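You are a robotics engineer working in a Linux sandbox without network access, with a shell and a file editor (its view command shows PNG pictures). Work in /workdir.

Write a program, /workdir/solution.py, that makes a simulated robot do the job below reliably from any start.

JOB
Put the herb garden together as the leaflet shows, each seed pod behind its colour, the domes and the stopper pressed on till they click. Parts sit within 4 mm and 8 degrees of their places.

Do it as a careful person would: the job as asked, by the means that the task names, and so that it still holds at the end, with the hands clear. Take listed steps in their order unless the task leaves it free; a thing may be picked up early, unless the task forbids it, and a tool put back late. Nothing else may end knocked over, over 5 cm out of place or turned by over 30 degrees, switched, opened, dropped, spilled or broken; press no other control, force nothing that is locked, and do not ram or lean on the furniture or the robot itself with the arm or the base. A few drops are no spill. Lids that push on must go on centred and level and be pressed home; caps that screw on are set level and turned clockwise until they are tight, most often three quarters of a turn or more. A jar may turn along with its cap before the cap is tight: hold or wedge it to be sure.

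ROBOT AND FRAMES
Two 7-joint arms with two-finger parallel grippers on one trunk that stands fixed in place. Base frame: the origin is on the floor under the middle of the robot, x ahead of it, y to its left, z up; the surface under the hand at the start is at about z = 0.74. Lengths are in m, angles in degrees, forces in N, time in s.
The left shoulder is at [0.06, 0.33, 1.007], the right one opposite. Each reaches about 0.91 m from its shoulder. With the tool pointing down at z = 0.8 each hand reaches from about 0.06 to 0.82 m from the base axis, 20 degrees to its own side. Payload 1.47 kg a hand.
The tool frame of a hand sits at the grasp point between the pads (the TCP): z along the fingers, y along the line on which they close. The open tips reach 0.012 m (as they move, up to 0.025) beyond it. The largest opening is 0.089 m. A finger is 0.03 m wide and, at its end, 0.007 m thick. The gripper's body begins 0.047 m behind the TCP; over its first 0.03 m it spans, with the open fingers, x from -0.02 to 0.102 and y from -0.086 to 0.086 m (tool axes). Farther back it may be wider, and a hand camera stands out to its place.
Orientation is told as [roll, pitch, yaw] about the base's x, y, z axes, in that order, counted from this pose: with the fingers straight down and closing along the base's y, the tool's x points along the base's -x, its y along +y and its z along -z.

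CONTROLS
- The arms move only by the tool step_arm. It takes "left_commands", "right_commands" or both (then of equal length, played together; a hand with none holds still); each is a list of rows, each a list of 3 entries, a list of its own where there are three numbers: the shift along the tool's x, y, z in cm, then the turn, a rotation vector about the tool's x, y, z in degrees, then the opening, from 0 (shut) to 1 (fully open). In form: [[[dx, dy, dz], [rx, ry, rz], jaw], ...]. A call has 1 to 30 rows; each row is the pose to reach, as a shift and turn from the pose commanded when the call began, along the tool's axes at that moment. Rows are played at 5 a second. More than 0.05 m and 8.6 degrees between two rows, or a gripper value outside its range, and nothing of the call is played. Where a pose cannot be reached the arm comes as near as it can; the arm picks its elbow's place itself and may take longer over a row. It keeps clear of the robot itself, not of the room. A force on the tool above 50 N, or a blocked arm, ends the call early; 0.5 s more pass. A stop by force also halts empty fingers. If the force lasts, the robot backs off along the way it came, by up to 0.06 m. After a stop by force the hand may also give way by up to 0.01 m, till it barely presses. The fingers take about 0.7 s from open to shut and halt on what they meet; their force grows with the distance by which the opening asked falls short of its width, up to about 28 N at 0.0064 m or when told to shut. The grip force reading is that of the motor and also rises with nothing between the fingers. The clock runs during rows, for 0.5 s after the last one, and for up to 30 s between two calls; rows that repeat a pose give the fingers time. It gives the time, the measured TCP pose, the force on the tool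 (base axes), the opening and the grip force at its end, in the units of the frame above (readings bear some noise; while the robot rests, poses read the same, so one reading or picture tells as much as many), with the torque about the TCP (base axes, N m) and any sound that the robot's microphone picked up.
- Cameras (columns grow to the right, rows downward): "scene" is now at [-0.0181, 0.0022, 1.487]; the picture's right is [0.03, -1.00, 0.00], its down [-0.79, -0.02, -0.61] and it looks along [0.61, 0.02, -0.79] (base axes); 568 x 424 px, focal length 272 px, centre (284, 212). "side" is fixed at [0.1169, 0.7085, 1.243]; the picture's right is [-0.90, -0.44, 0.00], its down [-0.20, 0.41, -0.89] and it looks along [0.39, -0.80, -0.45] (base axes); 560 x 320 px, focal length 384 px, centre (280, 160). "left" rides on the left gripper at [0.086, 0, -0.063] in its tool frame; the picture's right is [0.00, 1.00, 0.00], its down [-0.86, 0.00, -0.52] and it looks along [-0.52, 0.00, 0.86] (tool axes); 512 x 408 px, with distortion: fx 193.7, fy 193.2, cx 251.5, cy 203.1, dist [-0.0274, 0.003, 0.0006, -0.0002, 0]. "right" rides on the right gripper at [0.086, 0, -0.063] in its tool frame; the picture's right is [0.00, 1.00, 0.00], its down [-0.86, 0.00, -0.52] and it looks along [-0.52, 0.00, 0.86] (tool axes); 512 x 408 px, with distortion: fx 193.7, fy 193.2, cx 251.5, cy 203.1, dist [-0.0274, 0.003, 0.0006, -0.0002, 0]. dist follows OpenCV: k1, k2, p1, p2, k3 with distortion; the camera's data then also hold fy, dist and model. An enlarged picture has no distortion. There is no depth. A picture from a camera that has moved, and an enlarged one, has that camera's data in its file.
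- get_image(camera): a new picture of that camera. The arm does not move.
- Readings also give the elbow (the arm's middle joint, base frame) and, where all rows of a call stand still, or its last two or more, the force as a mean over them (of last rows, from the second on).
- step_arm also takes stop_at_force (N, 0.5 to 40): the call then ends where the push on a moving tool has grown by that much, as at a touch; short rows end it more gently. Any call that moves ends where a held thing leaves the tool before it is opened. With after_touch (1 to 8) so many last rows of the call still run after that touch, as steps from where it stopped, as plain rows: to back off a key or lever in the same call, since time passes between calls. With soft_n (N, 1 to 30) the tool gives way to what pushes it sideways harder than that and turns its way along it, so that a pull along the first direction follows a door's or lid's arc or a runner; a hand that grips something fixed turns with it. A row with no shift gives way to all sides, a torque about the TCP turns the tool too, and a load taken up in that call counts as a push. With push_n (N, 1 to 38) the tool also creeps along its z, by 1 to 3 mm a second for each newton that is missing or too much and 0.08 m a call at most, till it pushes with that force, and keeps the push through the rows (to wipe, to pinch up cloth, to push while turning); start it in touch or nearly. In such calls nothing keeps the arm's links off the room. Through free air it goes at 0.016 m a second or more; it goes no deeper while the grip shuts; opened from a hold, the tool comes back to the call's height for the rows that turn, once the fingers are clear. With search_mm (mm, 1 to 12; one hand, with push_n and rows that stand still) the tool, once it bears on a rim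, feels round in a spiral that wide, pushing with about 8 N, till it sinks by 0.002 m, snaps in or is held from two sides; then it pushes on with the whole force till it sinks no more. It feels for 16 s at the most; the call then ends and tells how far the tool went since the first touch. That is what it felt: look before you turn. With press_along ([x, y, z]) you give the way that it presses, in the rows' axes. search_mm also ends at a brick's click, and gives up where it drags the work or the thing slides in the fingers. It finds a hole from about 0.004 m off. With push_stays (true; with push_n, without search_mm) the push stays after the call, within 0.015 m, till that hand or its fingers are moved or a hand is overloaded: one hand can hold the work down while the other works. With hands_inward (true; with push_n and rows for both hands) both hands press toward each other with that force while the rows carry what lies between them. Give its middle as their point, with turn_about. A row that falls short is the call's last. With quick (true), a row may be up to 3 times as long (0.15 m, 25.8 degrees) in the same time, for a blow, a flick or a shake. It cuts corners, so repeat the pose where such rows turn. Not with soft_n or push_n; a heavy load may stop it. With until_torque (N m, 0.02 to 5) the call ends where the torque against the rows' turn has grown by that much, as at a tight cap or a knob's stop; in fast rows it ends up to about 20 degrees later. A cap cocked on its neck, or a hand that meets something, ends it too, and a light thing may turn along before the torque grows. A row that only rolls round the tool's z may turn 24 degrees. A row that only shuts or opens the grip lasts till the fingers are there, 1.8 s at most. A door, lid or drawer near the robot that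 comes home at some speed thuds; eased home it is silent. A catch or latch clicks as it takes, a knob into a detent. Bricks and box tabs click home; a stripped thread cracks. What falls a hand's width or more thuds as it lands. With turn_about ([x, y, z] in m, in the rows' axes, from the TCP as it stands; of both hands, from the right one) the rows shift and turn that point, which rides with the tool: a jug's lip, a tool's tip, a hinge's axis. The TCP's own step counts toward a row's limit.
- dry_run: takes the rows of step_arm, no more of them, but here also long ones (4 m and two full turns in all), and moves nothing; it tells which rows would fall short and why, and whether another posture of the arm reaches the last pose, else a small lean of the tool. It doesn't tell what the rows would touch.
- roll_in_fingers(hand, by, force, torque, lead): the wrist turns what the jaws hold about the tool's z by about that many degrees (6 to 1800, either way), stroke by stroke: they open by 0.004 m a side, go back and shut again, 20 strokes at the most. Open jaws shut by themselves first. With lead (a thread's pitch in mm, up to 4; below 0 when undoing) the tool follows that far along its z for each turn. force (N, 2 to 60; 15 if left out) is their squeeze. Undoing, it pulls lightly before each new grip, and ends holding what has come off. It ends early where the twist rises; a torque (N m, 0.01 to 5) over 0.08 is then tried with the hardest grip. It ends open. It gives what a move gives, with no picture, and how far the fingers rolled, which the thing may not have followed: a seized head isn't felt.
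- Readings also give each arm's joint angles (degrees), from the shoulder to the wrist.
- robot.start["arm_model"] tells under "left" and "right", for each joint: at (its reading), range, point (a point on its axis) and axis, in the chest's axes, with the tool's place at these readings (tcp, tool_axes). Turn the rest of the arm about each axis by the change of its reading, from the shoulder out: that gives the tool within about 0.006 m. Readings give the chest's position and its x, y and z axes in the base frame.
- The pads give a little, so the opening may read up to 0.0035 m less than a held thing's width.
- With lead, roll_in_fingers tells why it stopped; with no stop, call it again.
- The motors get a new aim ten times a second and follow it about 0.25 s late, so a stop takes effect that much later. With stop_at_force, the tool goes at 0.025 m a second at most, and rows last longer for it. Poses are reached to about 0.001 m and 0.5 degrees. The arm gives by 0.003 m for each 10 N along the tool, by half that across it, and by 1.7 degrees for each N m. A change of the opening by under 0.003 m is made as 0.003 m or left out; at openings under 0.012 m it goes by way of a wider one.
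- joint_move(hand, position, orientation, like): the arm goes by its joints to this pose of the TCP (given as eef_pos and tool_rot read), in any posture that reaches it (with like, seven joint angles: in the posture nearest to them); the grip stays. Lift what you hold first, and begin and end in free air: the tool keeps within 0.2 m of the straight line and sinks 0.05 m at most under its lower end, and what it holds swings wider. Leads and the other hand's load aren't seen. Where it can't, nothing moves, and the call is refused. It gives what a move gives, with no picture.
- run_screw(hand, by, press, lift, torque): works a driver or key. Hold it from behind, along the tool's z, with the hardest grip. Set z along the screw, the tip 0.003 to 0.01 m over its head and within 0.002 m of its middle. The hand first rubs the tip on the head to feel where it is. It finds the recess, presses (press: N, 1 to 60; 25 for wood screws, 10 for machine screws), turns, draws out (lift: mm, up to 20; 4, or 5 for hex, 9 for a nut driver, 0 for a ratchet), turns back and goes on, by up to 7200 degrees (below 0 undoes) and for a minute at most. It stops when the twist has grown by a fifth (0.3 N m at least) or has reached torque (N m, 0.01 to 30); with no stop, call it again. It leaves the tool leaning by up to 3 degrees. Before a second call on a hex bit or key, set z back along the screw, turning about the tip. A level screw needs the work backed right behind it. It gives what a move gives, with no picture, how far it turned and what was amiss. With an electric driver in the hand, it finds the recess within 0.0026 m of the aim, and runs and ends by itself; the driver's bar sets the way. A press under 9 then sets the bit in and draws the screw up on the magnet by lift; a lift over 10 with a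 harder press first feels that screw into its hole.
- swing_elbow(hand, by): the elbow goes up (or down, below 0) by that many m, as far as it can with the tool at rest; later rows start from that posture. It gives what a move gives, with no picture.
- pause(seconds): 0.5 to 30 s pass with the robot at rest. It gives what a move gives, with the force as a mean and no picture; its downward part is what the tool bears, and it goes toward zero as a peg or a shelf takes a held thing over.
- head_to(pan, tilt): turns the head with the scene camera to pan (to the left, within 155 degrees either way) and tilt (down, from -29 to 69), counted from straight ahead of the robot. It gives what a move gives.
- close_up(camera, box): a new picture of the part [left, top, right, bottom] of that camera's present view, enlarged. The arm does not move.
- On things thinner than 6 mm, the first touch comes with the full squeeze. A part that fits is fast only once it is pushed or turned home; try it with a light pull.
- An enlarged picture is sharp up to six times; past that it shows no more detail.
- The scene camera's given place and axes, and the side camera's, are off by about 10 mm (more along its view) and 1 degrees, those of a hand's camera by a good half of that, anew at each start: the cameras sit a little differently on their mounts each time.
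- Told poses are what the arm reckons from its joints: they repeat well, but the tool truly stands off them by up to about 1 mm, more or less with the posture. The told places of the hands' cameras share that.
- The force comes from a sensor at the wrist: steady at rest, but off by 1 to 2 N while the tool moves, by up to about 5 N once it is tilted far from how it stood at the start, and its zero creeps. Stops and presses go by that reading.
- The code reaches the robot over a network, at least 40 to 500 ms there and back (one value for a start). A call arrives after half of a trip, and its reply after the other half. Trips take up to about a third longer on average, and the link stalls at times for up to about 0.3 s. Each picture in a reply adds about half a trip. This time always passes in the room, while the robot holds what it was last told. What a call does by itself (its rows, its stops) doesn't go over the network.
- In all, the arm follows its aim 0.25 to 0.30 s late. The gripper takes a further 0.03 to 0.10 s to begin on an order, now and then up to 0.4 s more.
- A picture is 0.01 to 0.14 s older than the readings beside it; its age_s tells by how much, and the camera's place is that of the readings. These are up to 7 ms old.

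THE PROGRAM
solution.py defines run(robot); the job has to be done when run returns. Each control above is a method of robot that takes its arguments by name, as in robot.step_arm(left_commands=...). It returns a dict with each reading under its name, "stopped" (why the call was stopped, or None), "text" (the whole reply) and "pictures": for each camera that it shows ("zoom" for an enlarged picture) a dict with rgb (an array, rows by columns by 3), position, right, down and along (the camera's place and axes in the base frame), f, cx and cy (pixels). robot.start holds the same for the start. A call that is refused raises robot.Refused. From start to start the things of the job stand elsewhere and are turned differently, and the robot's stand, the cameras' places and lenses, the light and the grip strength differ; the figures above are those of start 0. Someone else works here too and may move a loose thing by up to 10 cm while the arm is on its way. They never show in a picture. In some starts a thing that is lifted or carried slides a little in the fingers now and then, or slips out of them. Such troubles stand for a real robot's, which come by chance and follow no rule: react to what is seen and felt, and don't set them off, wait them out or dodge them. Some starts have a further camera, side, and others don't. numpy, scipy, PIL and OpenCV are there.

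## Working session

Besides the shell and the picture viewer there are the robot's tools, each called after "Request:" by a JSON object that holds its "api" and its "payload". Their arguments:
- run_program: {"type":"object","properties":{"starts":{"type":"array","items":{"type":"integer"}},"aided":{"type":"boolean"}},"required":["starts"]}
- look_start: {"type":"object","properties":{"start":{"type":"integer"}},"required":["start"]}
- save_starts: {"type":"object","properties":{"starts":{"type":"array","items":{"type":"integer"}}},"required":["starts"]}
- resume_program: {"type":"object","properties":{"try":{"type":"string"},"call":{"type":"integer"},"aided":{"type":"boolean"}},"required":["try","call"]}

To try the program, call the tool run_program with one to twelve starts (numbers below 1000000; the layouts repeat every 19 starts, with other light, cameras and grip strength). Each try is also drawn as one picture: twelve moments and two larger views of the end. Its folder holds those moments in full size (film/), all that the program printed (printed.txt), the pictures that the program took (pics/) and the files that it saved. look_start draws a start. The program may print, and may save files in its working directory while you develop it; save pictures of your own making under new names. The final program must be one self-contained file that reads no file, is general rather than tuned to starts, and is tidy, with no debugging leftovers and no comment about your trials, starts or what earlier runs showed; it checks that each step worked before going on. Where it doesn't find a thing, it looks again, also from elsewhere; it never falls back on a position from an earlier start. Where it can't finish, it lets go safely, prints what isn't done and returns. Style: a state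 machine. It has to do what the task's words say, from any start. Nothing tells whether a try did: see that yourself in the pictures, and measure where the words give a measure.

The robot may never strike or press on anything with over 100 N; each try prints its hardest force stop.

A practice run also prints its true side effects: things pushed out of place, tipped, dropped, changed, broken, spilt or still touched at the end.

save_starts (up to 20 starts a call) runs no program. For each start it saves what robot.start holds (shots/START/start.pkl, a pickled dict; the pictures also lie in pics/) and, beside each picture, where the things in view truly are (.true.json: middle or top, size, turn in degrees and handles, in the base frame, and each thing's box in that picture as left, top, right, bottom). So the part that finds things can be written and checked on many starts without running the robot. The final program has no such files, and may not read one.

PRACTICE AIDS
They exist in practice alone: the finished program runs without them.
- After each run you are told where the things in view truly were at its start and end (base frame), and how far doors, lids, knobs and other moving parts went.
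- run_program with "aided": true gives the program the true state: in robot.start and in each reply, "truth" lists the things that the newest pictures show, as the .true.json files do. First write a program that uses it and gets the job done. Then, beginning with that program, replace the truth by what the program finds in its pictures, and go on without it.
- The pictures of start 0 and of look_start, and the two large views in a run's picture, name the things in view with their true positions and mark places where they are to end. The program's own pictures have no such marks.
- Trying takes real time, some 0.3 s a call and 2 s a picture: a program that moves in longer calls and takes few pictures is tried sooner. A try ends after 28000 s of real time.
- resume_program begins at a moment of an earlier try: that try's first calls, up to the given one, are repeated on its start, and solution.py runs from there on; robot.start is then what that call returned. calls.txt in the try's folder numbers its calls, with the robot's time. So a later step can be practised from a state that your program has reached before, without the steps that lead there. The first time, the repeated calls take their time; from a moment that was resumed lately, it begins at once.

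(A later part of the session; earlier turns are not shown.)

```bash
cd /workdir; ls; ls dev; wc -l dev/p*.py dev/kin.py dev/core.py
```

```text
__pycache__
dev
ov.py
ov.txt
pics
runs
shots
solution.py
start0
M.pkl
arm0.py
base0.py
c1.py
core.py
data.py
dbg.py
dbg1.py
e1.py
e10.py
e11.py
e12.py
e13.py
e14.py
e15.py
e16.py
e17.py
e18.py
e19.py
e2.py
e20.py
e21.py
e22.py
e3.py
e4.py
e5.py
e6.py
e7.py
e8.py
e9.py
ed.py
g1.py
kin.py
lib0.py
lib1.py
m1.py
m2.py
m3.py
m4.py
m5.py
m6.py
m7.py
m8.py
meas.py
mk.sh
mont.py
p1_geom.py
p2_shape.py
p2b_parts.py
p2c_kinds.py
p3_vision.py
p3b_find.py
p4_hand.py
p5_plan.py
p5b_scene.py
p6_machine.py
r1.py
r2.py
r3.py
r4.py
r5.py
r6.py
r7.py
rp.py
t.py
t1.py
t_cal.py
t_det.py
t_det2.py
t_find.py
t_garden.py
t_lab.py
t_mask.py
t_plan.py
t_reach.py
t_reach14.py
t_reach14b.py
t_route.py
t_terr.py
tracer.py
truth0.pkl
vw0.py
x1.py
x2.py
    91 dev/p1_geom.py
   102 dev/p2_shape.py
    64 dev/p2b_parts.py
   163 dev/p2c_kinds.py
   194 dev/p3_vision.py
   165 dev/p3b_find.py
   114 dev/p4_hand.py
   126 dev/p5_plan.py
    81 dev/p5b_scene.py
   453 dev/p6_machine.py
    62 dev/kin.py
  1615 dev/core.py
  3230 total
```

```bash
cd /workdir/dev; cat p1_geom.py kin.py p2_shape.py p2b_parts.py
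```

```text
import contextlib
import enum
import functools
import itertools
import math

import cv2
import numpy as np
from scipy import ndimage, optimize, spatial
from scipy.spatial.transform import Rotation

# ----------------------------------------------------------------------------------------------
# Geometry.  Poses are 4 x 4 matrices; lengths are in metres and angles in degrees.
# ----------------------------------------------------------------------------------------------

MM = 0.001
UP = np.array([0.0, 0.0, 1.0])


def pose(position=(0, 0, 0), axes=None):
    matrix = np.eye(4)
    matrix[:3, 3] = position
    if axes is not None:
        matrix[:3, :3] = axes
    return matrix


def turn(vector):
    """Rotation matrix of a rotation vector in degrees."""
    return Rotation.from_rotvec(np.asarray(vector, float), degrees=True).as_matrix()


def turn_vector(axes):
    return Rotation.from_matrix(axes).as_rotvec(degrees=True)


def flat_pose(x, y, z, yaw=0.0):
    return pose((x, y, z), turn((0, 0, yaw)))


def about(point, vector):
    """The motion that turns round a point by a rotation vector."""
    return pose(point, turn(vector)) @ pose(-point)


def inverse(matrix):
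    axes = matrix[:3, :3].T
    return pose(-axes @ matrix[:3, 3], axes)


def shifted(matrix, offset):
    return pose(matrix[:3, 3] + offset, matrix[:3, :3])


def raised(matrix, height):
    return shifted(matrix, height * UP)


def apply(matrix, points):
    return np.asarray(points) @ matrix[:3, :3].T + matrix[:3, 3]


def length(vectors):
    return np.linalg.norm(vectors, axis=-1)


def unit(vectors):
    return vectors / (length(vectors)[..., None] + 1e-12)


def wrap(angle):
    return (angle + 180.0) % 360.0 - 180.0


def bearing(vector):
    return math.degrees(math.atan2(vector[1], vector[0]))


def angle_between(a, b):
    return math.degrees(math.acos(np.clip(unit(a) @ unit(b), -1, 1)))


def disc(radius):
    return cv2.getStructuringElement(cv2.MORPH_ELLIPSE, (2 * radius + 1,) * 2)


def tool_axes(heading, lean=0.0):
    """Tool pointing down with its camera toward `heading`, the fingers swung that way by `lean`."""
    return turn((0, 0, heading)) @ turn((0, -lean, 0)) @ np.diag([1.0, -1.0, -1.0])


class Kinematics:
    """Forward and inverse kinematics of one arm, for many poses at once."""

    STRAIGHT_ELBOW = 23.0
    STIFFNESS = np.array([0, 0, 0.02, 0, 0.005, 0, 0.05])
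    EASY = np.array([0, 0, 0, 0, 0, 0, 145])

    def __init__(self, model, chest):
        self.zero = np.array(model["at"])
        self.low, self.high = np.array(model["range"]).T
        self.points = apply(chest, model["point"])
        self.axes = unit(np.array(model["axis"]) @ chest[:3, :3].T)
        tool = Rotation.from_matrix(np.array(model["tool_axes"]).T).as_matrix()
        self.tool = chest @ pose(model["tcp"], tool)
        self.shoulder = self.points[0]

    def forward(self, joints):
        """Tool poses, and the points and axes of the joints, for rows of joint angles."""
        count = len(joints)
        axes, shift = np.tile(np.eye(3), (count, 1, 1)), np.zeros((count, 3))
        points, directions = [], []
        for point, axis, angles in zip(self.points, self.axes, (joints - self.zero).T):
            points.append(axes @ point + shift)
            directions.append(axes @ axis)
            axes = axes @ turn(angles[:, None] * axis)
            shift = points[-1] - axes @ point
        tools = np.tile(np.eye(4), (count, 1, 1))
        tools[:, :3, :3], tools[:, :3, 3] = axes, shift
        return tools @ self.tool, np.stack(points, 1), np.stack(directions, 1)

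    def inverse(self, targets, seed=None):
        """Joint angles for tool poses, and how much room (up to 1) each leaves the arm.

        The posture is the nearest to `seed`, or else has the elbow up unless the wrist needs its help.
        """
        targets = np.asarray(targets)
        spin = self.axes[0, 2]
        wrist = targets[:, :3, 3] - 0.25 * targets[:, :3, 2] - self.shoulder
        swing = np.degrees(np.arctan2(wrist[:, 1], wrist[:, 0]))
        heading = np.degrees(np.arctan2(targets[:, 0, 1], -targets[:, 1, 1]))
        joints = np.tile([0.0, 15.0, 0.0, 95.0, 0.0, 70.0, 0.0], (len(targets), 1))
        joints[:, 0], joints[:, 6] = spin * swing, spin * wrap(swing - heading)
        if seed is not None:
            joints[:] = seed
        for round_ in range(36):
            tools, points, directions = self.forward(joints)
            twist = turn_vector(targets[:, :3, :3] @ tools[:, :3, :3].transpose(0, 2, 1))
            error = np.hstack([targets[:, :3, 3] - tools[:, :3, 3], 0.3 * np.radians(twist)])
            lever = np.cross(directions, tools[:, None, :3, 3] - points)
            jacobian = np.concatenate([lever, 0.3 * directions], 2)
            strain = np.radians(joints - np.clip(joints, -self.EASY, self.EASY))
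            pull = self.STIFFNESS * 0.8 ** round_ * (strain != 0) * (seed is None)
            normal = jacobian @ jacobian.transpose(0, 2, 1) + (pull[:, None] + 1e-4) * np.eye(7)
            drive = jacobian @ error[..., None] - (pull * strain)[..., None]
            step = np.degrees(np.linalg.solve(normal, drive)[..., 0])
            joints += step / np.maximum(1, np.abs(step).max(1, keepdims=True) / 20)
            joints[:, 3] = np.maximum(joints[:, 3], self.STRAIGHT_ELBOW + 5)
        room = np.minimum.reduce([
            (np.minimum(joints - self.low, self.high - joints).min(1) - 6) / 30,
            (joints[:, 3] - self.STRAIGHT_ELBOW - 18) / 35,
            (110 - np.abs(joints[:, 4])) / 70])
        return joints, np.where(length(error) < 0.002, np.minimum(room, 1.0), -1.0)
# ----------------------------------------------------------------------------------------------
# Shapes and views
# ----------------------------------------------------------------------------------------------


class Solid:
    """A profile of (offset, height) points swept round a rectangle; all sizes in millimetres.

    With no rectangle the solid is a turned body.  `marks` tells which of the profile's corners
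    show as an edge wherever they are in sight; the others show only as part of the outline.
    """

    def __init__(self, profile, half=(0, 0), at=(0, 0), marks=None, closed=False):
        offset, height = np.array(profile, float).T
        steps = 10 if half == (0, 0) else 4 if offset.max() > 3 else 1
        ring, outward = [], []
        for quarter, sign in enumerate([(1, 1), (-1, 1), (-1, -1), (1, -1)]):
            for angle in (quarter + np.arange(steps + (half != (0, 0))) / steps) * math.pi / 2:
                ring.append(np.multiply(sign, half) + at)
                outward.append((math.cos(angle), math.sin(angle)))
        plan = np.array(ring) + offset[:, None, None] * np.array(outward)
        self.grid = MM * np.dstack([plan, np.repeat(height[:, None], len(ring), 1)])
        self.marks = range(len(profile)) if marks is None else marks
        self.closed = closed


class Shape:
    """The faces and edges of a set of solids, and of lines printed on or cut into them."""

    def __init__(self, solids, lines=(), clear=False):
        self.clear = clear
        triangles, edges = [], []
        for solid in solids:
            grid = solid.grid
            if solid.closed:
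                rings = np.concatenate([grid, grid[:1]])
            else:
                ends = grid[[0, -1]].mean(1, keepdims=True).repeat(grid.shape[1], 1)
                rings = np.concatenate([ends[:1], grid, ends[1:]])
            a, d = rings[:-1], rings[1:]
            b, c = np.roll(a, -1, 1), np.roll(d, -1, 1)
            normal = unit(np.cross(c - a, d - b))
            triangles += [np.stack(corners, 2).reshape(-1, 3, 3) for corners in ((a, b, c), (a, c, d))]
            for index, ring in enumerate(grid):
                below = index - 1 if solid.closed else index
                marked = np.full((len(ring), 1), index in solid.marks)
                edges.append(np.hstack([ring, np.roll(ring, -1, 0), normal[below], normal[below + 1], marked]))
            sides = slice(None) if solid.closed else slice(1, -1)
            upright = [a[sides], d[sides], normal[sides], np.roll(normal[sides], 1, 1)]
            edges.append(np.dstack(upright + [np.zeros(a[sides].shape[:2])]).reshape(-1, 13))
        for line in lines:
            up = np.tile(UP, (len(line), 1))
            edges.append(np.hstack([line, np.roll(line, -1, 0), up, up, np.ones((len(line), 1))]))
        self.triangles = np.concatenate(triangles)
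        first, second = (self.triangles[:, k] - self.triangles[:, 0] for k in (1, 2))
        self.triangles = self.triangles[length(np.cross(first, second)) > 1e-10]
        self.edges = np.concatenate(edges)
        self.corners = np.unique(self.triangles.reshape(-1, 3).round(5), axis=0)
        self.middle = (self.corners.min(0) + self.corners.max(0)) / 2
        self.radius = length(self.corners - self.middle).max()

    def outline(self, eye, spacing):
        """Points and tangents along the edges that face an eye, in the shape's own frame."""
        start, end, one, other = (self.edges[:, k:k + 3] for k in (0, 3, 6, 9))
        facing = [((eye - start) * normal).sum(1) > 0 for normal in (one, other)]
        marked = (self.edges[:, 12] > 0) & (facing[0] | facing[1] | self.clear)
        shown = marked | (facing[0] != facing[1])
        start, span = start[shown], (end - start)[shown]
        total = np.concatenate([[0], np.cumsum(length(span))])
        at = np.arange(spacing / 2, total[-1], spacing)
        index = np.searchsorted(total, at) - 1
        tangents = unit(span[index])
        return start[index] + tangents * (at - total[index])[:, None], tangents


def hidden(points, triangles, slack=0.7 * MM):
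    """Which points lie behind any of the triangles, all given in a camera's frame."""
    a, b, c = triangles[:, 0], triangles[:, 1], triangles[:, 2]
    normal = np.cross(b - a, c - a)
    front = (normal * a).sum(1) < 0
    a, b, c, normal = a[front], b[front], c[front], normal[front]
    inside = np.ones((len(points), len(a)), bool)
    for first, second in ((a, b), (b, c), (c, a)):
        inside &= points @ np.cross(first, second).T < 0
    share = (normal * a).sum(1) / np.minimum(points @ normal.T, -1e-18)
    return (inside & ((1 - share) * length(points)[:, None] > slack)).any(1)


def circle(x, y, z, radius):
    angles = np.linspace(0, 2 * math.pi, 40, endpoint=False)
    return MM * np.stack([x + radius * np.cos(angles), y + radius * np.sin(angles), z + 0 * angles], 1)


def rectangle(x, y, z, half_x, half_y):
    return MM * np.array([(x + a * half_x, y + b * half_y, z) for a, b in ((1, 1), (-1, 1), (-1, -1), (1, -1))])


def block(x, y, z, size_x, size_y, size_z, bevel=0.6, marks=(1,)):
    """A box standing at height z, with slightly rounded upright edges."""
    return Solid([(bevel, z), (bevel, z + size_z)], (size_x / 2 - bevel, size_y / 2 - bevel), (x, y), marks)


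# ----------------------------------------------------------------------------------------------
# The kit and the gripper (millimetres).  A part's origin is the middle of its foot as it stands
# in the finished garden, with x along the tank and y toward the tank's socket.
# ----------------------------------------------------------------------------------------------

FULL_OPENING = 0.0889


def tip_reach(opening):
    """How far the finger tips stand beyond the TCP; the fingers swing on links as they close."""
    aside = 0.0355 - (FULL_OPENING - opening) / 2
    return 0.0129 - 0.042 + math.sqrt(0.055 ** 2 - aside ** 2)


def finger_boxes(opening):
    """The two fingers as boxes (x, y, z, sizes) in the tool's frame."""
    tip, half = tip_reach(opening) / MM, opening / MM / 2
    pieces = [(0, 37, 0, 7, 30), (20, 40, 0, 12, 22), (36, 52, 0, 22, 28), (48, 90, 3, 41, 34)]
    return [(0, side * (half + (inner + outer) / 2), tip - top, wide, outer - inner, top - low)
            for side in (1, -1) for low, top, inner, outer, wide in pieces]


@functools.lru_cache(maxsize=64)
def finger_shape(opening):
    """The fingers as they hide things from the hand's camera, a little oversize."""
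    return Shape([block(x, y, z - 1, a + 2, b + 1.5, c + 2) for x, y, z, a, b, c in finger_boxes(opening)])


def rounded_block(x, y, size_x, size_y, size_z, bevel=1.5, corner=1.5, z=0):
    profile = [(corner - bevel, 0), (corner, bevel), (corner, size_z - bevel),
               (corner - 0.3 * bevel, size_z - 0.3 * bevel), (corner - bevel, size_z)]
    return Solid([(r, z + h) for r, h in profile], (size_x / 2 - corner, size_y / 2 - corner), (x, y), ())


RING, SOCKET, FILLER = (-37.5, 22.5), (0, 73), (112, 31)
HOLES = [(-75, -10), (0, -10), (75, -10)]
LABELS = [(x, -46) for x, _ in HOLES]
HERBS = ("basil", "chive", "thyme")
DECK_TOP = 13

TANK = Shape(
    [Solid([(11, 0), (12, 1), (12, 68.8), (11.6, 69.6), (10.8, 70), (9.9, 69.6), (9.5, 68.8), (9.5, 3)],
           (123, 47), marks=()),
     Solid([(20, 3), (20, 15), (17.6, 15), (17.6, 3)], at=RING, marks=(1, 2), closed=True),
     rounded_block(*SOCKET, 36.5, 28, 70, 2, 2)],
    [rectangle(*SOCKET, 70, 12.3, 8.3)])
DECK = Shape(
    [Solid([(8.5, 0), (8.5, 9)], (123, 47), marks=()),
     Solid([(11.7, 9), (11.7, DECK_TOP)], (123, 47.2), marks=()),
     rounded_block(0, 35, 70, 12, 19.5, z=DECK_TOP - 1.5)],
    [circle(*hole, DECK_TOP, 17.55) for hole in HOLES] + [circle(*FILLER, DECK_TOP, 9.3)]
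    + [rectangle(*label, DECK_TOP, 27.1, 8.8) for label in LABELS])
FILTER = Shape([Solid([(15.1, 0), (16.1, 2), (16.1, 50.5), (14.6, 52)], marks=(2, 3))])
BASKET = Shape([Solid([(14.2, 0), (17.2, 33), (22.5, 33), (22.5, 36), (19.2, 36), (19.2, 44), (16.2, 44),
                       (16.2, 33), (12, 2)], marks=(3, 4, 5, 6))])
POD = Shape([Solid([(11.3, 0), (14.1, 22), (14.1, 55.5), (13.6, 56)], marks=(1, 3))], [circle(0, 0, 56, 5)])
DOME = Shape([Solid([(20.4, 0), (22.2, 0), (21.5, 30.1), (15, 32.3), (7.5, 33.6), (0.5, 34)], marks=(0, 1, 2))],
             [circle(0, 0, 29, 19.75)], clear=True)
STOPPER = Shape([Solid([(8.5, 0), (9, 8), (12.5, 8), (12.5, 20.1), (11, 21.6)], marks=(2, 3, 4))])
POST = Shape([block(0, 0, 0.8, 23.4, 16, 188.4, 0.8, (0, 1))])     # its edges are rounded
LAMP = Shape([rounded_block(0, 0, 36, 27.4, 34), rounded_block(0, -32, 28, 42, 13),
              rounded_block(0, -77.5, 200, 53.5, 13.8, 2, 5.4)])
```

```bash
cd /workdir/dev; cat p2c_kinds.py p3_vision.py
```

```text
TABLE = 0.74
TRAY_FLOOR = TABLE + 4 * MM
LOOSE_HEIGHT = 0.075


def lattice(low, high, spacing):
    """Points all over the faces of a box."""
    lines = [np.linspace(a, b, 2 + int((b - a) / spacing)) for a, b in zip(low, high)]
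    points = np.stack(np.meshgrid(*lines), -1).reshape(-1, 3)
    return points[((points == low) | (points == high)).any(1)]


class Rest:
    """One way for a shape to rest on a level surface, with points on it and points just beside it."""

    def __init__(self, shape, tilt, turns):
        corners = shape.corners @ turn(tilt).T
        low, high = corners.min(0), corners.max(0)
        self.pose = pose(-np.append((low + high)[:2] / 2, low[2]), turn(tilt))
        self.height, self.radius = high[2] - low[2], length((high - low)[:2]) / 2
        self.turns = turns
        random = np.random.default_rng(0)
        triangles = apply(self.pose, shape.triangles)
        area = length(np.cross(triangles[:, 1] - triangles[:, 0], triangles[:, 2] - triangles[:, 0]))
        chosen = triangles[random.choice(len(area), 48, p=area / area.sum())]
        self.inside = (chosen * random.dirichlet((1, 1, 1), 48)[..., None]).sum(1)
        plan = np.zeros((400, 400), np.uint8)
        for triangle in triangles:
            cv2.fillConvexPoly(plan, (triangle[:, :2] / MM + 200).round().astype(np.int32), 1)
        gap = ndimage.distance_transform_edt(plan == 0)
        ring = cv2.findContours(np.uint8(gap < 4 + 40 * self.radius), cv2.RETR_EXTERNAL, cv2.CHAIN_APPROX_NONE)[0][0]
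        ring = MM * (ring[np.linspace(0, len(ring), 24, endpoint=False).astype(int), 0] - 200)
        self.beside = np.array([np.insert(ring, 2, z, 1) for z in (0, self.height)])


class Grip:
    """A way to hold a part: the point `pad` mm along the edge of the finger tips lies at `point` of the part."""

    def __init__(self, width, axes, pad, point, cost=0.0, spare=16):
        self.width, self.opening, self.cost = width * MM, (width + spare) * MM, cost
        self.tool = pose(np.multiply(point, MM) - axes @ (pad * MM, 0, tip_reach(self.width)), axes)


def top_grips(width, lowest, steepest, heading=0, at=(0, 0), cost=0.0):
    """Grips from above, upright or leaning, in which the fingers reach down to `lowest` on the part."""
    return [Grip(width, tool_axes(heading, lean), -8 * np.sign(lean),
                 (*at, lowest + 7 * math.sin(math.radians(abs(lean)))), cost + (lean / 32) ** 2)
            for lean in range(-steepest, steepest + 1, 10)]


def turning_grips(shape, width, reach, from_top=False):
    """Grips down to `reach` from one end of a round part, that serve while it lies or stands on that end."""
    radius, grips = shape.corners[:, 0].max() / MM - 3.5, []
    for lean in (-90, -70, -50, -35, -30, -25, 0, 55, 60, 65, 90):
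        corner = (np.sign(lean) * radius, 0, reach + min(24, radius * math.tan(math.radians(abs(lean)))))
        grips.append(Grip(width, tool_axes(0, lean), 15 * np.sign(lean), corner, spare=14))
        if from_top:
            grips[-1].tool = about(shape.middle, (0, 180, 0)) @ grips[-1].tool
    return grips


class Kind:
    """A kind of part.

    `colour` and `tolerance` are tints (see `tint`) counted from the table's wood, `tilts` are the
    rotation vectors that lead to the ways it may rest, the likeliest first, and `likes` are the
    motions that leave it looking the same.  `turners` holds, for each rest after the first, the
    grips that turn it from there to the rest before.
    """

    def __init__(self, name, shape, colour, tolerance, grips=(), tilts=((0, 0, 0),), likes=(np.eye(4),), turners=()):
        self.name, self.shape, self.grips, self.likes, self.turners = name, shape, grips, np.array(likes), turners
        self.round = likes is SPINS
        self.ranged = shape is not POST     # whether one picture tells how far away it is
        self.colour, self.tolerance = np.array(colour), np.array(tolerance)
        self.rests = [Rest(shape, tilt, not self.round or tilt[1] % 180 != 0) for tilt in tilts]
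        self.box = lattice(shape.corners.min(0), shape.corners.max(0), 12 * MM)


def round_kind(name, shape, grips, foot, head, colour, tolerance=(0.3, 0.3, 1.0), lying=90):
    """A kind of turned part; `foot` and `head` give the width and reach of its turning grips at either end."""
    turners = [turning_grips(shape, *foot), turning_grips(shape, *head, from_top=True)]
    return Kind(name, shape, colour, tolerance, grips, [(0, 0, 0), (0, lying, 0), (0, 180, 0)], SPINS, turners)


SPINS = [flat_pose(0, 0, 0, yaw) for yaw in range(0, 360, 15)]
POST_LIKES = [about(POST.middle, vector) for vector in 180 * np.eye(4, 3)]
WHITE = (-0.22, 0.34, 0.3), (0.13, 0.13, 0.8)
POD_GRIPS = top_grips(28, 44, 30), (28, 26), (28, 15)
POST_GRIPS = [Grip(width, tool_axes(heading, lean), -15, (*corner, 128), abs(lean + 45) / 50, 8)
              for width, heading, corner in ((24, 90, (0, -3.5)), (16, 0, (-7.5, 0))) for lean in range(-60, -20, 5)]
KINDS = {kind.name: kind for kind in [
    Kind("tank", TANK, *WHITE),
    Kind("deck", DECK, (-0.27, 0.27, 0.3), (0.1, 0.1, 0.6),
         top_grips(12.5, 16, 30, 0, (0, 35)) + top_grips(12.5, 16, 30, 180, (0, 35))),
    Kind("lamp", LAMP, *WHITE, top_grips(36, 12, 30, 90) + top_grips(27.4, 16, 30, 0) + top_grips(27.4, 16, 30, 180)),
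    Kind("post", POST, *WHITE, POST_GRIPS, [(90, 0, 0), (0, 90, 0)], POST_LIKES),
    round_kind("filter", FILTER, top_grips(32, 34, 30), (32, 16), (32, 16), (-0.72, 0.83, -0.7)),
    round_kind("basket", BASKET, top_grips(38.4, 37.5, 20), (45, 26), (45, 5), (-0.1, 0.3, -2.0), (0.3, 0.3, 0.8), 76),
    round_kind("basil", POD, *POD_GRIPS, (-0.75, -0.3, -0.8)),
    round_kind("chive", POD, *POD_GRIPS, (0.2, 1.0, -0.7)),
    round_kind("thyme", POD, *POD_GRIPS, (0.5, -0.35, -0.7), (0.2, 0.3, 1.2)),
    round_kind("stopper", STOPPER, top_grips(25, 11, 30), (25, 13.5), (17.5, 14.5), (-0.68, 0.82, -0.45)),
    round_kind("dome", DOME, top_grips(44, 12, 30), (44, 9), (44, 12), (-0.11, 0.25, -0.3), (0.13, 0.13, 0.5))]}


class Thing:
    """A part of the kit: where it was found, and where it was last seen."""

    def __init__(self, kind, place):
        self.kind, self.shape, self.origin, self.pose = kind, kind.shape, place, place

    @property
    def middle(self):
        return apply(self.pose, self.shape.middle)

    @property
    def rest(self):
        """Which of its kind's ways to rest it is nearest to."""
        ups = (self.pose @ self.kind.likes)[:, 2, :3]
        return int(np.argmax([(ups @ rest.pose[2, :3]).max() for rest in self.kind.rests]))

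    @property
    def twin(self):
        """The pose that is most easily mistaken for its own: on its other side, end for end or upside down."""
        turns = self.kind.rests[self.rest].turns
        vector = (0, 0, 90) if self.shape is POST else 180 * self.pose[2, :3] if turns else (0, 180, 0)
        twin = self.pose @ about(self.shape.middle * UP, vector)
        own, other = (apply(place, self.shape.corners)[:, 2].min() for place in (self.pose, twin))
        return raised(twin, own - other)

    @property
    def top(self):
        return apply(self.pose, self.shape.corners)[:, 2].max()


class Seat:
    """A part's place (mm, in the tank's frame) and how it goes in.

    The part meets the earlier part `host` when it is `depth` above its place.  A push fit takes hold
    `grab` above it, needs `force` from there, and may click.  In its place it tilts by `slant` at most.
    """

    def __init__(self, name, kind, place, host, depth, grab=0, force=0, clicks=False, slant=5):
        self.name, self.kind, self.pose, self.host = name, KINDS[kind], pose(np.multiply(place, MM)), host
        self.depth, self.grab, self.force, self.clicks, self.slant = depth * MM, grab * MM, force, clicks, slant


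def leaflet(herbs):
    """The leaflet's steps, for a deck whose labels show the herbs in this order."""
    holes = list(zip(herbs, HOLES))
    return [
        Seat("filter", "filter", (*RING, 7), "tank", 8, grab=6.5, force=18),
        Seat("deck", "deck", (0, 0, 61.8), "tank", 8, slant=0.8),
        *[Seat(f"{herb} basket", "basket", (*hole, 42), "deck", 33) for herb, hole in holes],
        *[Seat(f"{herb} pod", herb, (*hole, 46), f"{herb} basket", 40) for herb, hole in holes],
        *[Seat(f"{herb} dome", "dome", (*hole, 77.5), f"{herb} basket", 8.5, grab=1, force=21, clicks=True)
          for herb, hole in holes],
        Seat("stopper", "stopper", (*FILLER, 66), "deck", 8.8, grab=1, force=21, clicks=True),
        Seat("post", "post", (*SOCKET, 30), "tank", 40),
        Seat("lamp", "lamp", (*SOCKET, 193), "post", 27)]


# ----------------------------------------------------------------------------------------------
# Fitting shapes to pictures
# ----------------------------------------------------------------------------------------------


def camera_pose(picture):
    axes = np.array([picture["right"], picture["down"], picture["along"]]).T
    return pose(picture["position"], Rotation.from_matrix(axes).as_matrix())


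class View:
    """An enlarged picture of a hand's camera, with the hand as it stood."""

    DIRECTIONS = 8

    def __init__(self, picture, hand):
        self.told = camera_pose(picture)
        self.focal, self.centre = picture["f"], np.array([picture["cx"], picture["cy"]])
        self.hand, self.tool, self.opening = hand, hand.pose, hand.opening
        self.image = cv2.GaussianBlur(picture["rgb"].astype(np.float32), (0, 0), 1.0)
        self.size = np.array(self.image.shape[1::-1])
        self.noise = max(0.3, float(np.percentile(length(self.slope(0)), 35)))
        self.edge_maps = {}

    @property
    def camera(self):
        return self.told @ self.hand.mount

    def pixels(self, points):
        """Where points given in the camera's frame show in the picture."""
        return self.centre + self.focal * points[..., :2] / np.maximum(points[..., 2:], 0.01)

    def project(self, points):
        return self.pixels(apply(inverse(self.camera), points))

    def contains(self, pixels, margin=4):
        return ((pixels >= margin) & (pixels < self.size - 1 - margin)).all(-1)

    def cast(self, pixels, height):
        """Where the rays through pixels meet the level plane at a height."""
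        rays = np.insert((np.asarray(pixels) - self.centre) / self.focal, 2, 1.0, axis=-1) @ self.camera[:3, :3].T
        return self.camera[:3, 3] + rays * ((height - self.camera[2, 3]) / np.minimum(rays[..., 2:], -0.05))

    def scale(self, point):
        """Pixels to the metre at a point."""
        return self.focal / max(0.05, apply(inverse(self.camera), point)[2])

    def slope(self, angle):
        """How fast the colours change along a direction (radians) in the picture."""
        kernel = np.outer((1, 2, 1), (-1, 0, 1)) / 8
        return cv2.filter2D(self.image, -1, math.cos(angle) * kernel + math.sin(angle) * kernel.T)

    def edge_map(self, radius):
        """For each direction, how clear (0 to 255) an edge across it lies within so many pixels."""
        if radius not in self.edge_maps:
            if radius == 0:
                across = [length(self.slope(k * math.pi / self.DIRECTIONS)) for k in range(self.DIRECTIONS)]
                maps = []
                for k, layer in enumerate(across):
                    clean = np.maximum(layer - across[k - self.DIRECTIONS // 2] - self.noise, 0)
                    ridge = layer / (cv2.dilate(layer, np.ones((3, 3))) + 1e-6)
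                    maps.append(255 * clean / (clean + 3 * self.noise) * ridge ** 4)
            else:
                maps = [cv2.GaussianBlur(cv2.dilate(layer, disc(radius)), (0, 0), 0.6 * radius)
                        for layer in self.edge_map(0)]
            self.edge_maps[radius] = np.array(maps, np.uint8)
        return self.edge_maps[radius]

    def edge_points(self, shape, placed, others=(), count=300):
        """A placed shape's edge points that are in sight, with their pixels and the edges' normals."""
        to_camera = inverse(self.camera)
        local = to_camera @ placed
        eye = inverse(local)[:3, 3]
        points, tangents = shape.outline(eye, 5 / self.scale(apply(placed, shape.middle)))
        seen = apply(local, points)
        index = np.flatnonzero(self.contains(self.pixels(seen)) & (seen[:, 2] > 0.03))
        index = index[np.unique(np.linspace(0, len(index) - 1, min(len(index), 2 * count)).astype(int))]
        screens = [(shape, placed), (finger_shape(self.opening), self.tool)]
        for other, place in screens + [(thing.shape, thing.pose) for thing in others]:
            if not other.clear and len(index):
                index = index[~hidden(seen[index], apply(to_camera @ place, other.triangles))]
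        index = index[::max(1, round(len(index) / count))]
        pixels = self.pixels(seen[index])
        along = unit(self.pixels(apply(local, points[index] + 1e-4 * tangents[index])) - pixels)
        return points[index], pixels, along[:, ::-1] * (-1, 1)

    def nearest_edges(self, pixels, normals, reach):
        """The picture's edges within reach along the normals: their pixels and how clear they are."""
        steps = np.arange(-reach - 1.5, reach + 1.6, 0.5)
        profile = 0
        for aside in (-2, 0, 2):
            spots = (pixels + aside * normals[:, ::-1] * (-1, 1))[:, None] + steps[:, None] * normals[:, None]
            profile += cv2.remap(self.image, spots.astype(np.float32), None, cv2.INTER_LINEAR,
                                 borderMode=cv2.BORDER_REPLICATE) / 3
        slope = length(profile[:, 4:] - profile[:, :-4]) / 2
        before, here, after = slope[:, :-2], slope[:, 1:-1], slope[:, 2:]
        strength = np.maximum(here - self.noise, 0)
        strength = strength / (strength + 2 * self.noise) * ((here >= before) & (here > after))
        offset = steps[3:-3] + 0.25 * (before - after) / np.minimum(before - 2 * here + after, -1e-6)
        best = np.arange(len(pixels)), (strength * np.exp(-(steps[3:-3] / reach) ** 2)).argmax(1)
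        return pixels + np.clip(offset[best], -reach, reach)[:, None] * normals, strength[best]


def nudge(frame, changes):
    """Motions of the base frame for changes (mm and degrees, last axis) counted in `frame`."""
    motion = np.tile(np.eye(4), changes.shape[:-1] + (1, 1))
    motion[..., :3, :3], motion[..., :3, 3] = turn(changes[..., 3:]), MM * changes[..., :3]
    return frame @ motion @ inverse(frame)


class Fit:
    """A shape fitted to views, starting from a guess.

    `spread` holds the guess's likely errors along and about the axes of `frame` (mm, degrees;
    0 where it is known).  `others` are things that may stand in the way.
    """

    def __init__(self, views, shape, guess, spread, frame=None, others=()):
        self.views, self.shape, self.guess, self.others = views, shape, guess, others
        self.spread = np.array(spread, float)
        self.frame = guess if frame is None else frame
        self.change = np.zeros(6)
        self.quality, self.count, self.matches = 0.0, 0, []
        self.search()
        for reach in (0.7 * MM, 0.45 * MM, 0.45 * MM):
            self.refine(reach)

    @property
    def pose(self):
        return nudge(self.frame, self.change) @ self.guess

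    def pixels(self, view, points, changes):
        local = inverse(view.camera) @ nudge(self.frame, changes) @ self.guess
        return view.pixels(points @ np.swapaxes(local[..., :3, :3], -1, -2) + local[..., None, :3, 3])

    def search(self):
        """Tries many poses on the edge maps, then ever closer round the best ones."""
        random = np.random.default_rng(0)
        lever = np.array([1.0] * 3 + [math.radians(self.shape.radius / MM) * 0.7] * 3)
        widest = (self.spread * lever).max()
        grain = max(0.4, widest / 5)
        changes = random.normal(size=(int(np.clip(1500 * widest, 1500, 6000)), 6)) * self.spread
        changes[0] = 0
        while True:
            score, total = np.zeros(len(changes)), 0
            for view in self.views:
                points, _, normals = view.edge_points(self.shape, self.pose, self.others, 120)
                radius = grain * MM * view.scale(apply(self.pose, self.shape.middle))
                maps = view.edge_map(2 ** int(np.clip(round(math.log2(radius) - 0.5), 0, 4)))
                direction = np.arctan2(normals[:, 1], normals[:, 0]) * view.DIRECTIONS / math.pi
                direction = direction.round().astype(int) % view.DIRECTIONS
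                for part in np.array_split(np.arange(len(changes)), len(changes) // 750):
                    spots = np.clip(self.pixels(view, points, changes[part]) + 0.5, 0, view.size - 1).astype(int)
                    score[part] += maps[direction, spots[..., 1], spots[..., 0]].sum(1) / 255
                total += len(points)
            score = score / max(total, 1) - 0.004 * ((changes / (self.spread + 1e-9)) ** 2).sum(1)
            best = changes[np.argsort(-score)[:40]]
            self.change = best[0]
            if grain < 0.2:
                return
            steps = random.normal(size=(40, 40, 6)) * np.minimum(0.8 * grain / lever, 0.5 * self.spread)
            steps[0] = 0
            changes = (best + steps).reshape(-1, 6)
            grain *= 0.55

    def refine(self, reach):
        """Pairs the shape's edges with the nearest in the pictures and solves for the pose."""
        self.matches = []
        for view in self.views:
            points, pixels, normals = view.edge_points(self.shape, self.pose, self.others)
            if len(points):
                span = max(1.5, reach * view.scale(apply(self.pose, self.shape.middle)))
                self.matches.append((view, points, normals, span, *view.nearest_edges(pixels, normals, span)))
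        if not self.matches:
            return
        clearness = np.concatenate([match[-1] for match in self.matches])
        for _ in range(4):
            trials = self.change + 0.01 * np.vstack([np.zeros(6), np.diag(self.spread)])
            gaps = np.hstack([((self.pixels(view, points, trials) - found) * normals).sum(-1) / span
                              for view, points, normals, span, found, _ in self.matches])
            slopes = (gaps[1:] - gaps[0]) / 0.01
            weighted = slopes * clearness / (1 + (gaps[0] / 0.35) ** 2) * 1.5
            prior = self.change / (self.spread + 1e-9)
            self.change = self.change - self.spread * np.linalg.solve(
                weighted @ slopes.T + np.eye(6), weighted @ gaps[0] + prior)
        self.count = len(clearness)
        self.quality = float((clearness * np.exp(-(gaps[0] / 0.7) ** 2)).mean())


def likeliest(expected, *others, doubt=1.25):
    """The expected fit, unless another is better by a factor."""
    return max([expected, *others], key=lambda fit: fit.quality * (doubt if fit is expected else 1))
```

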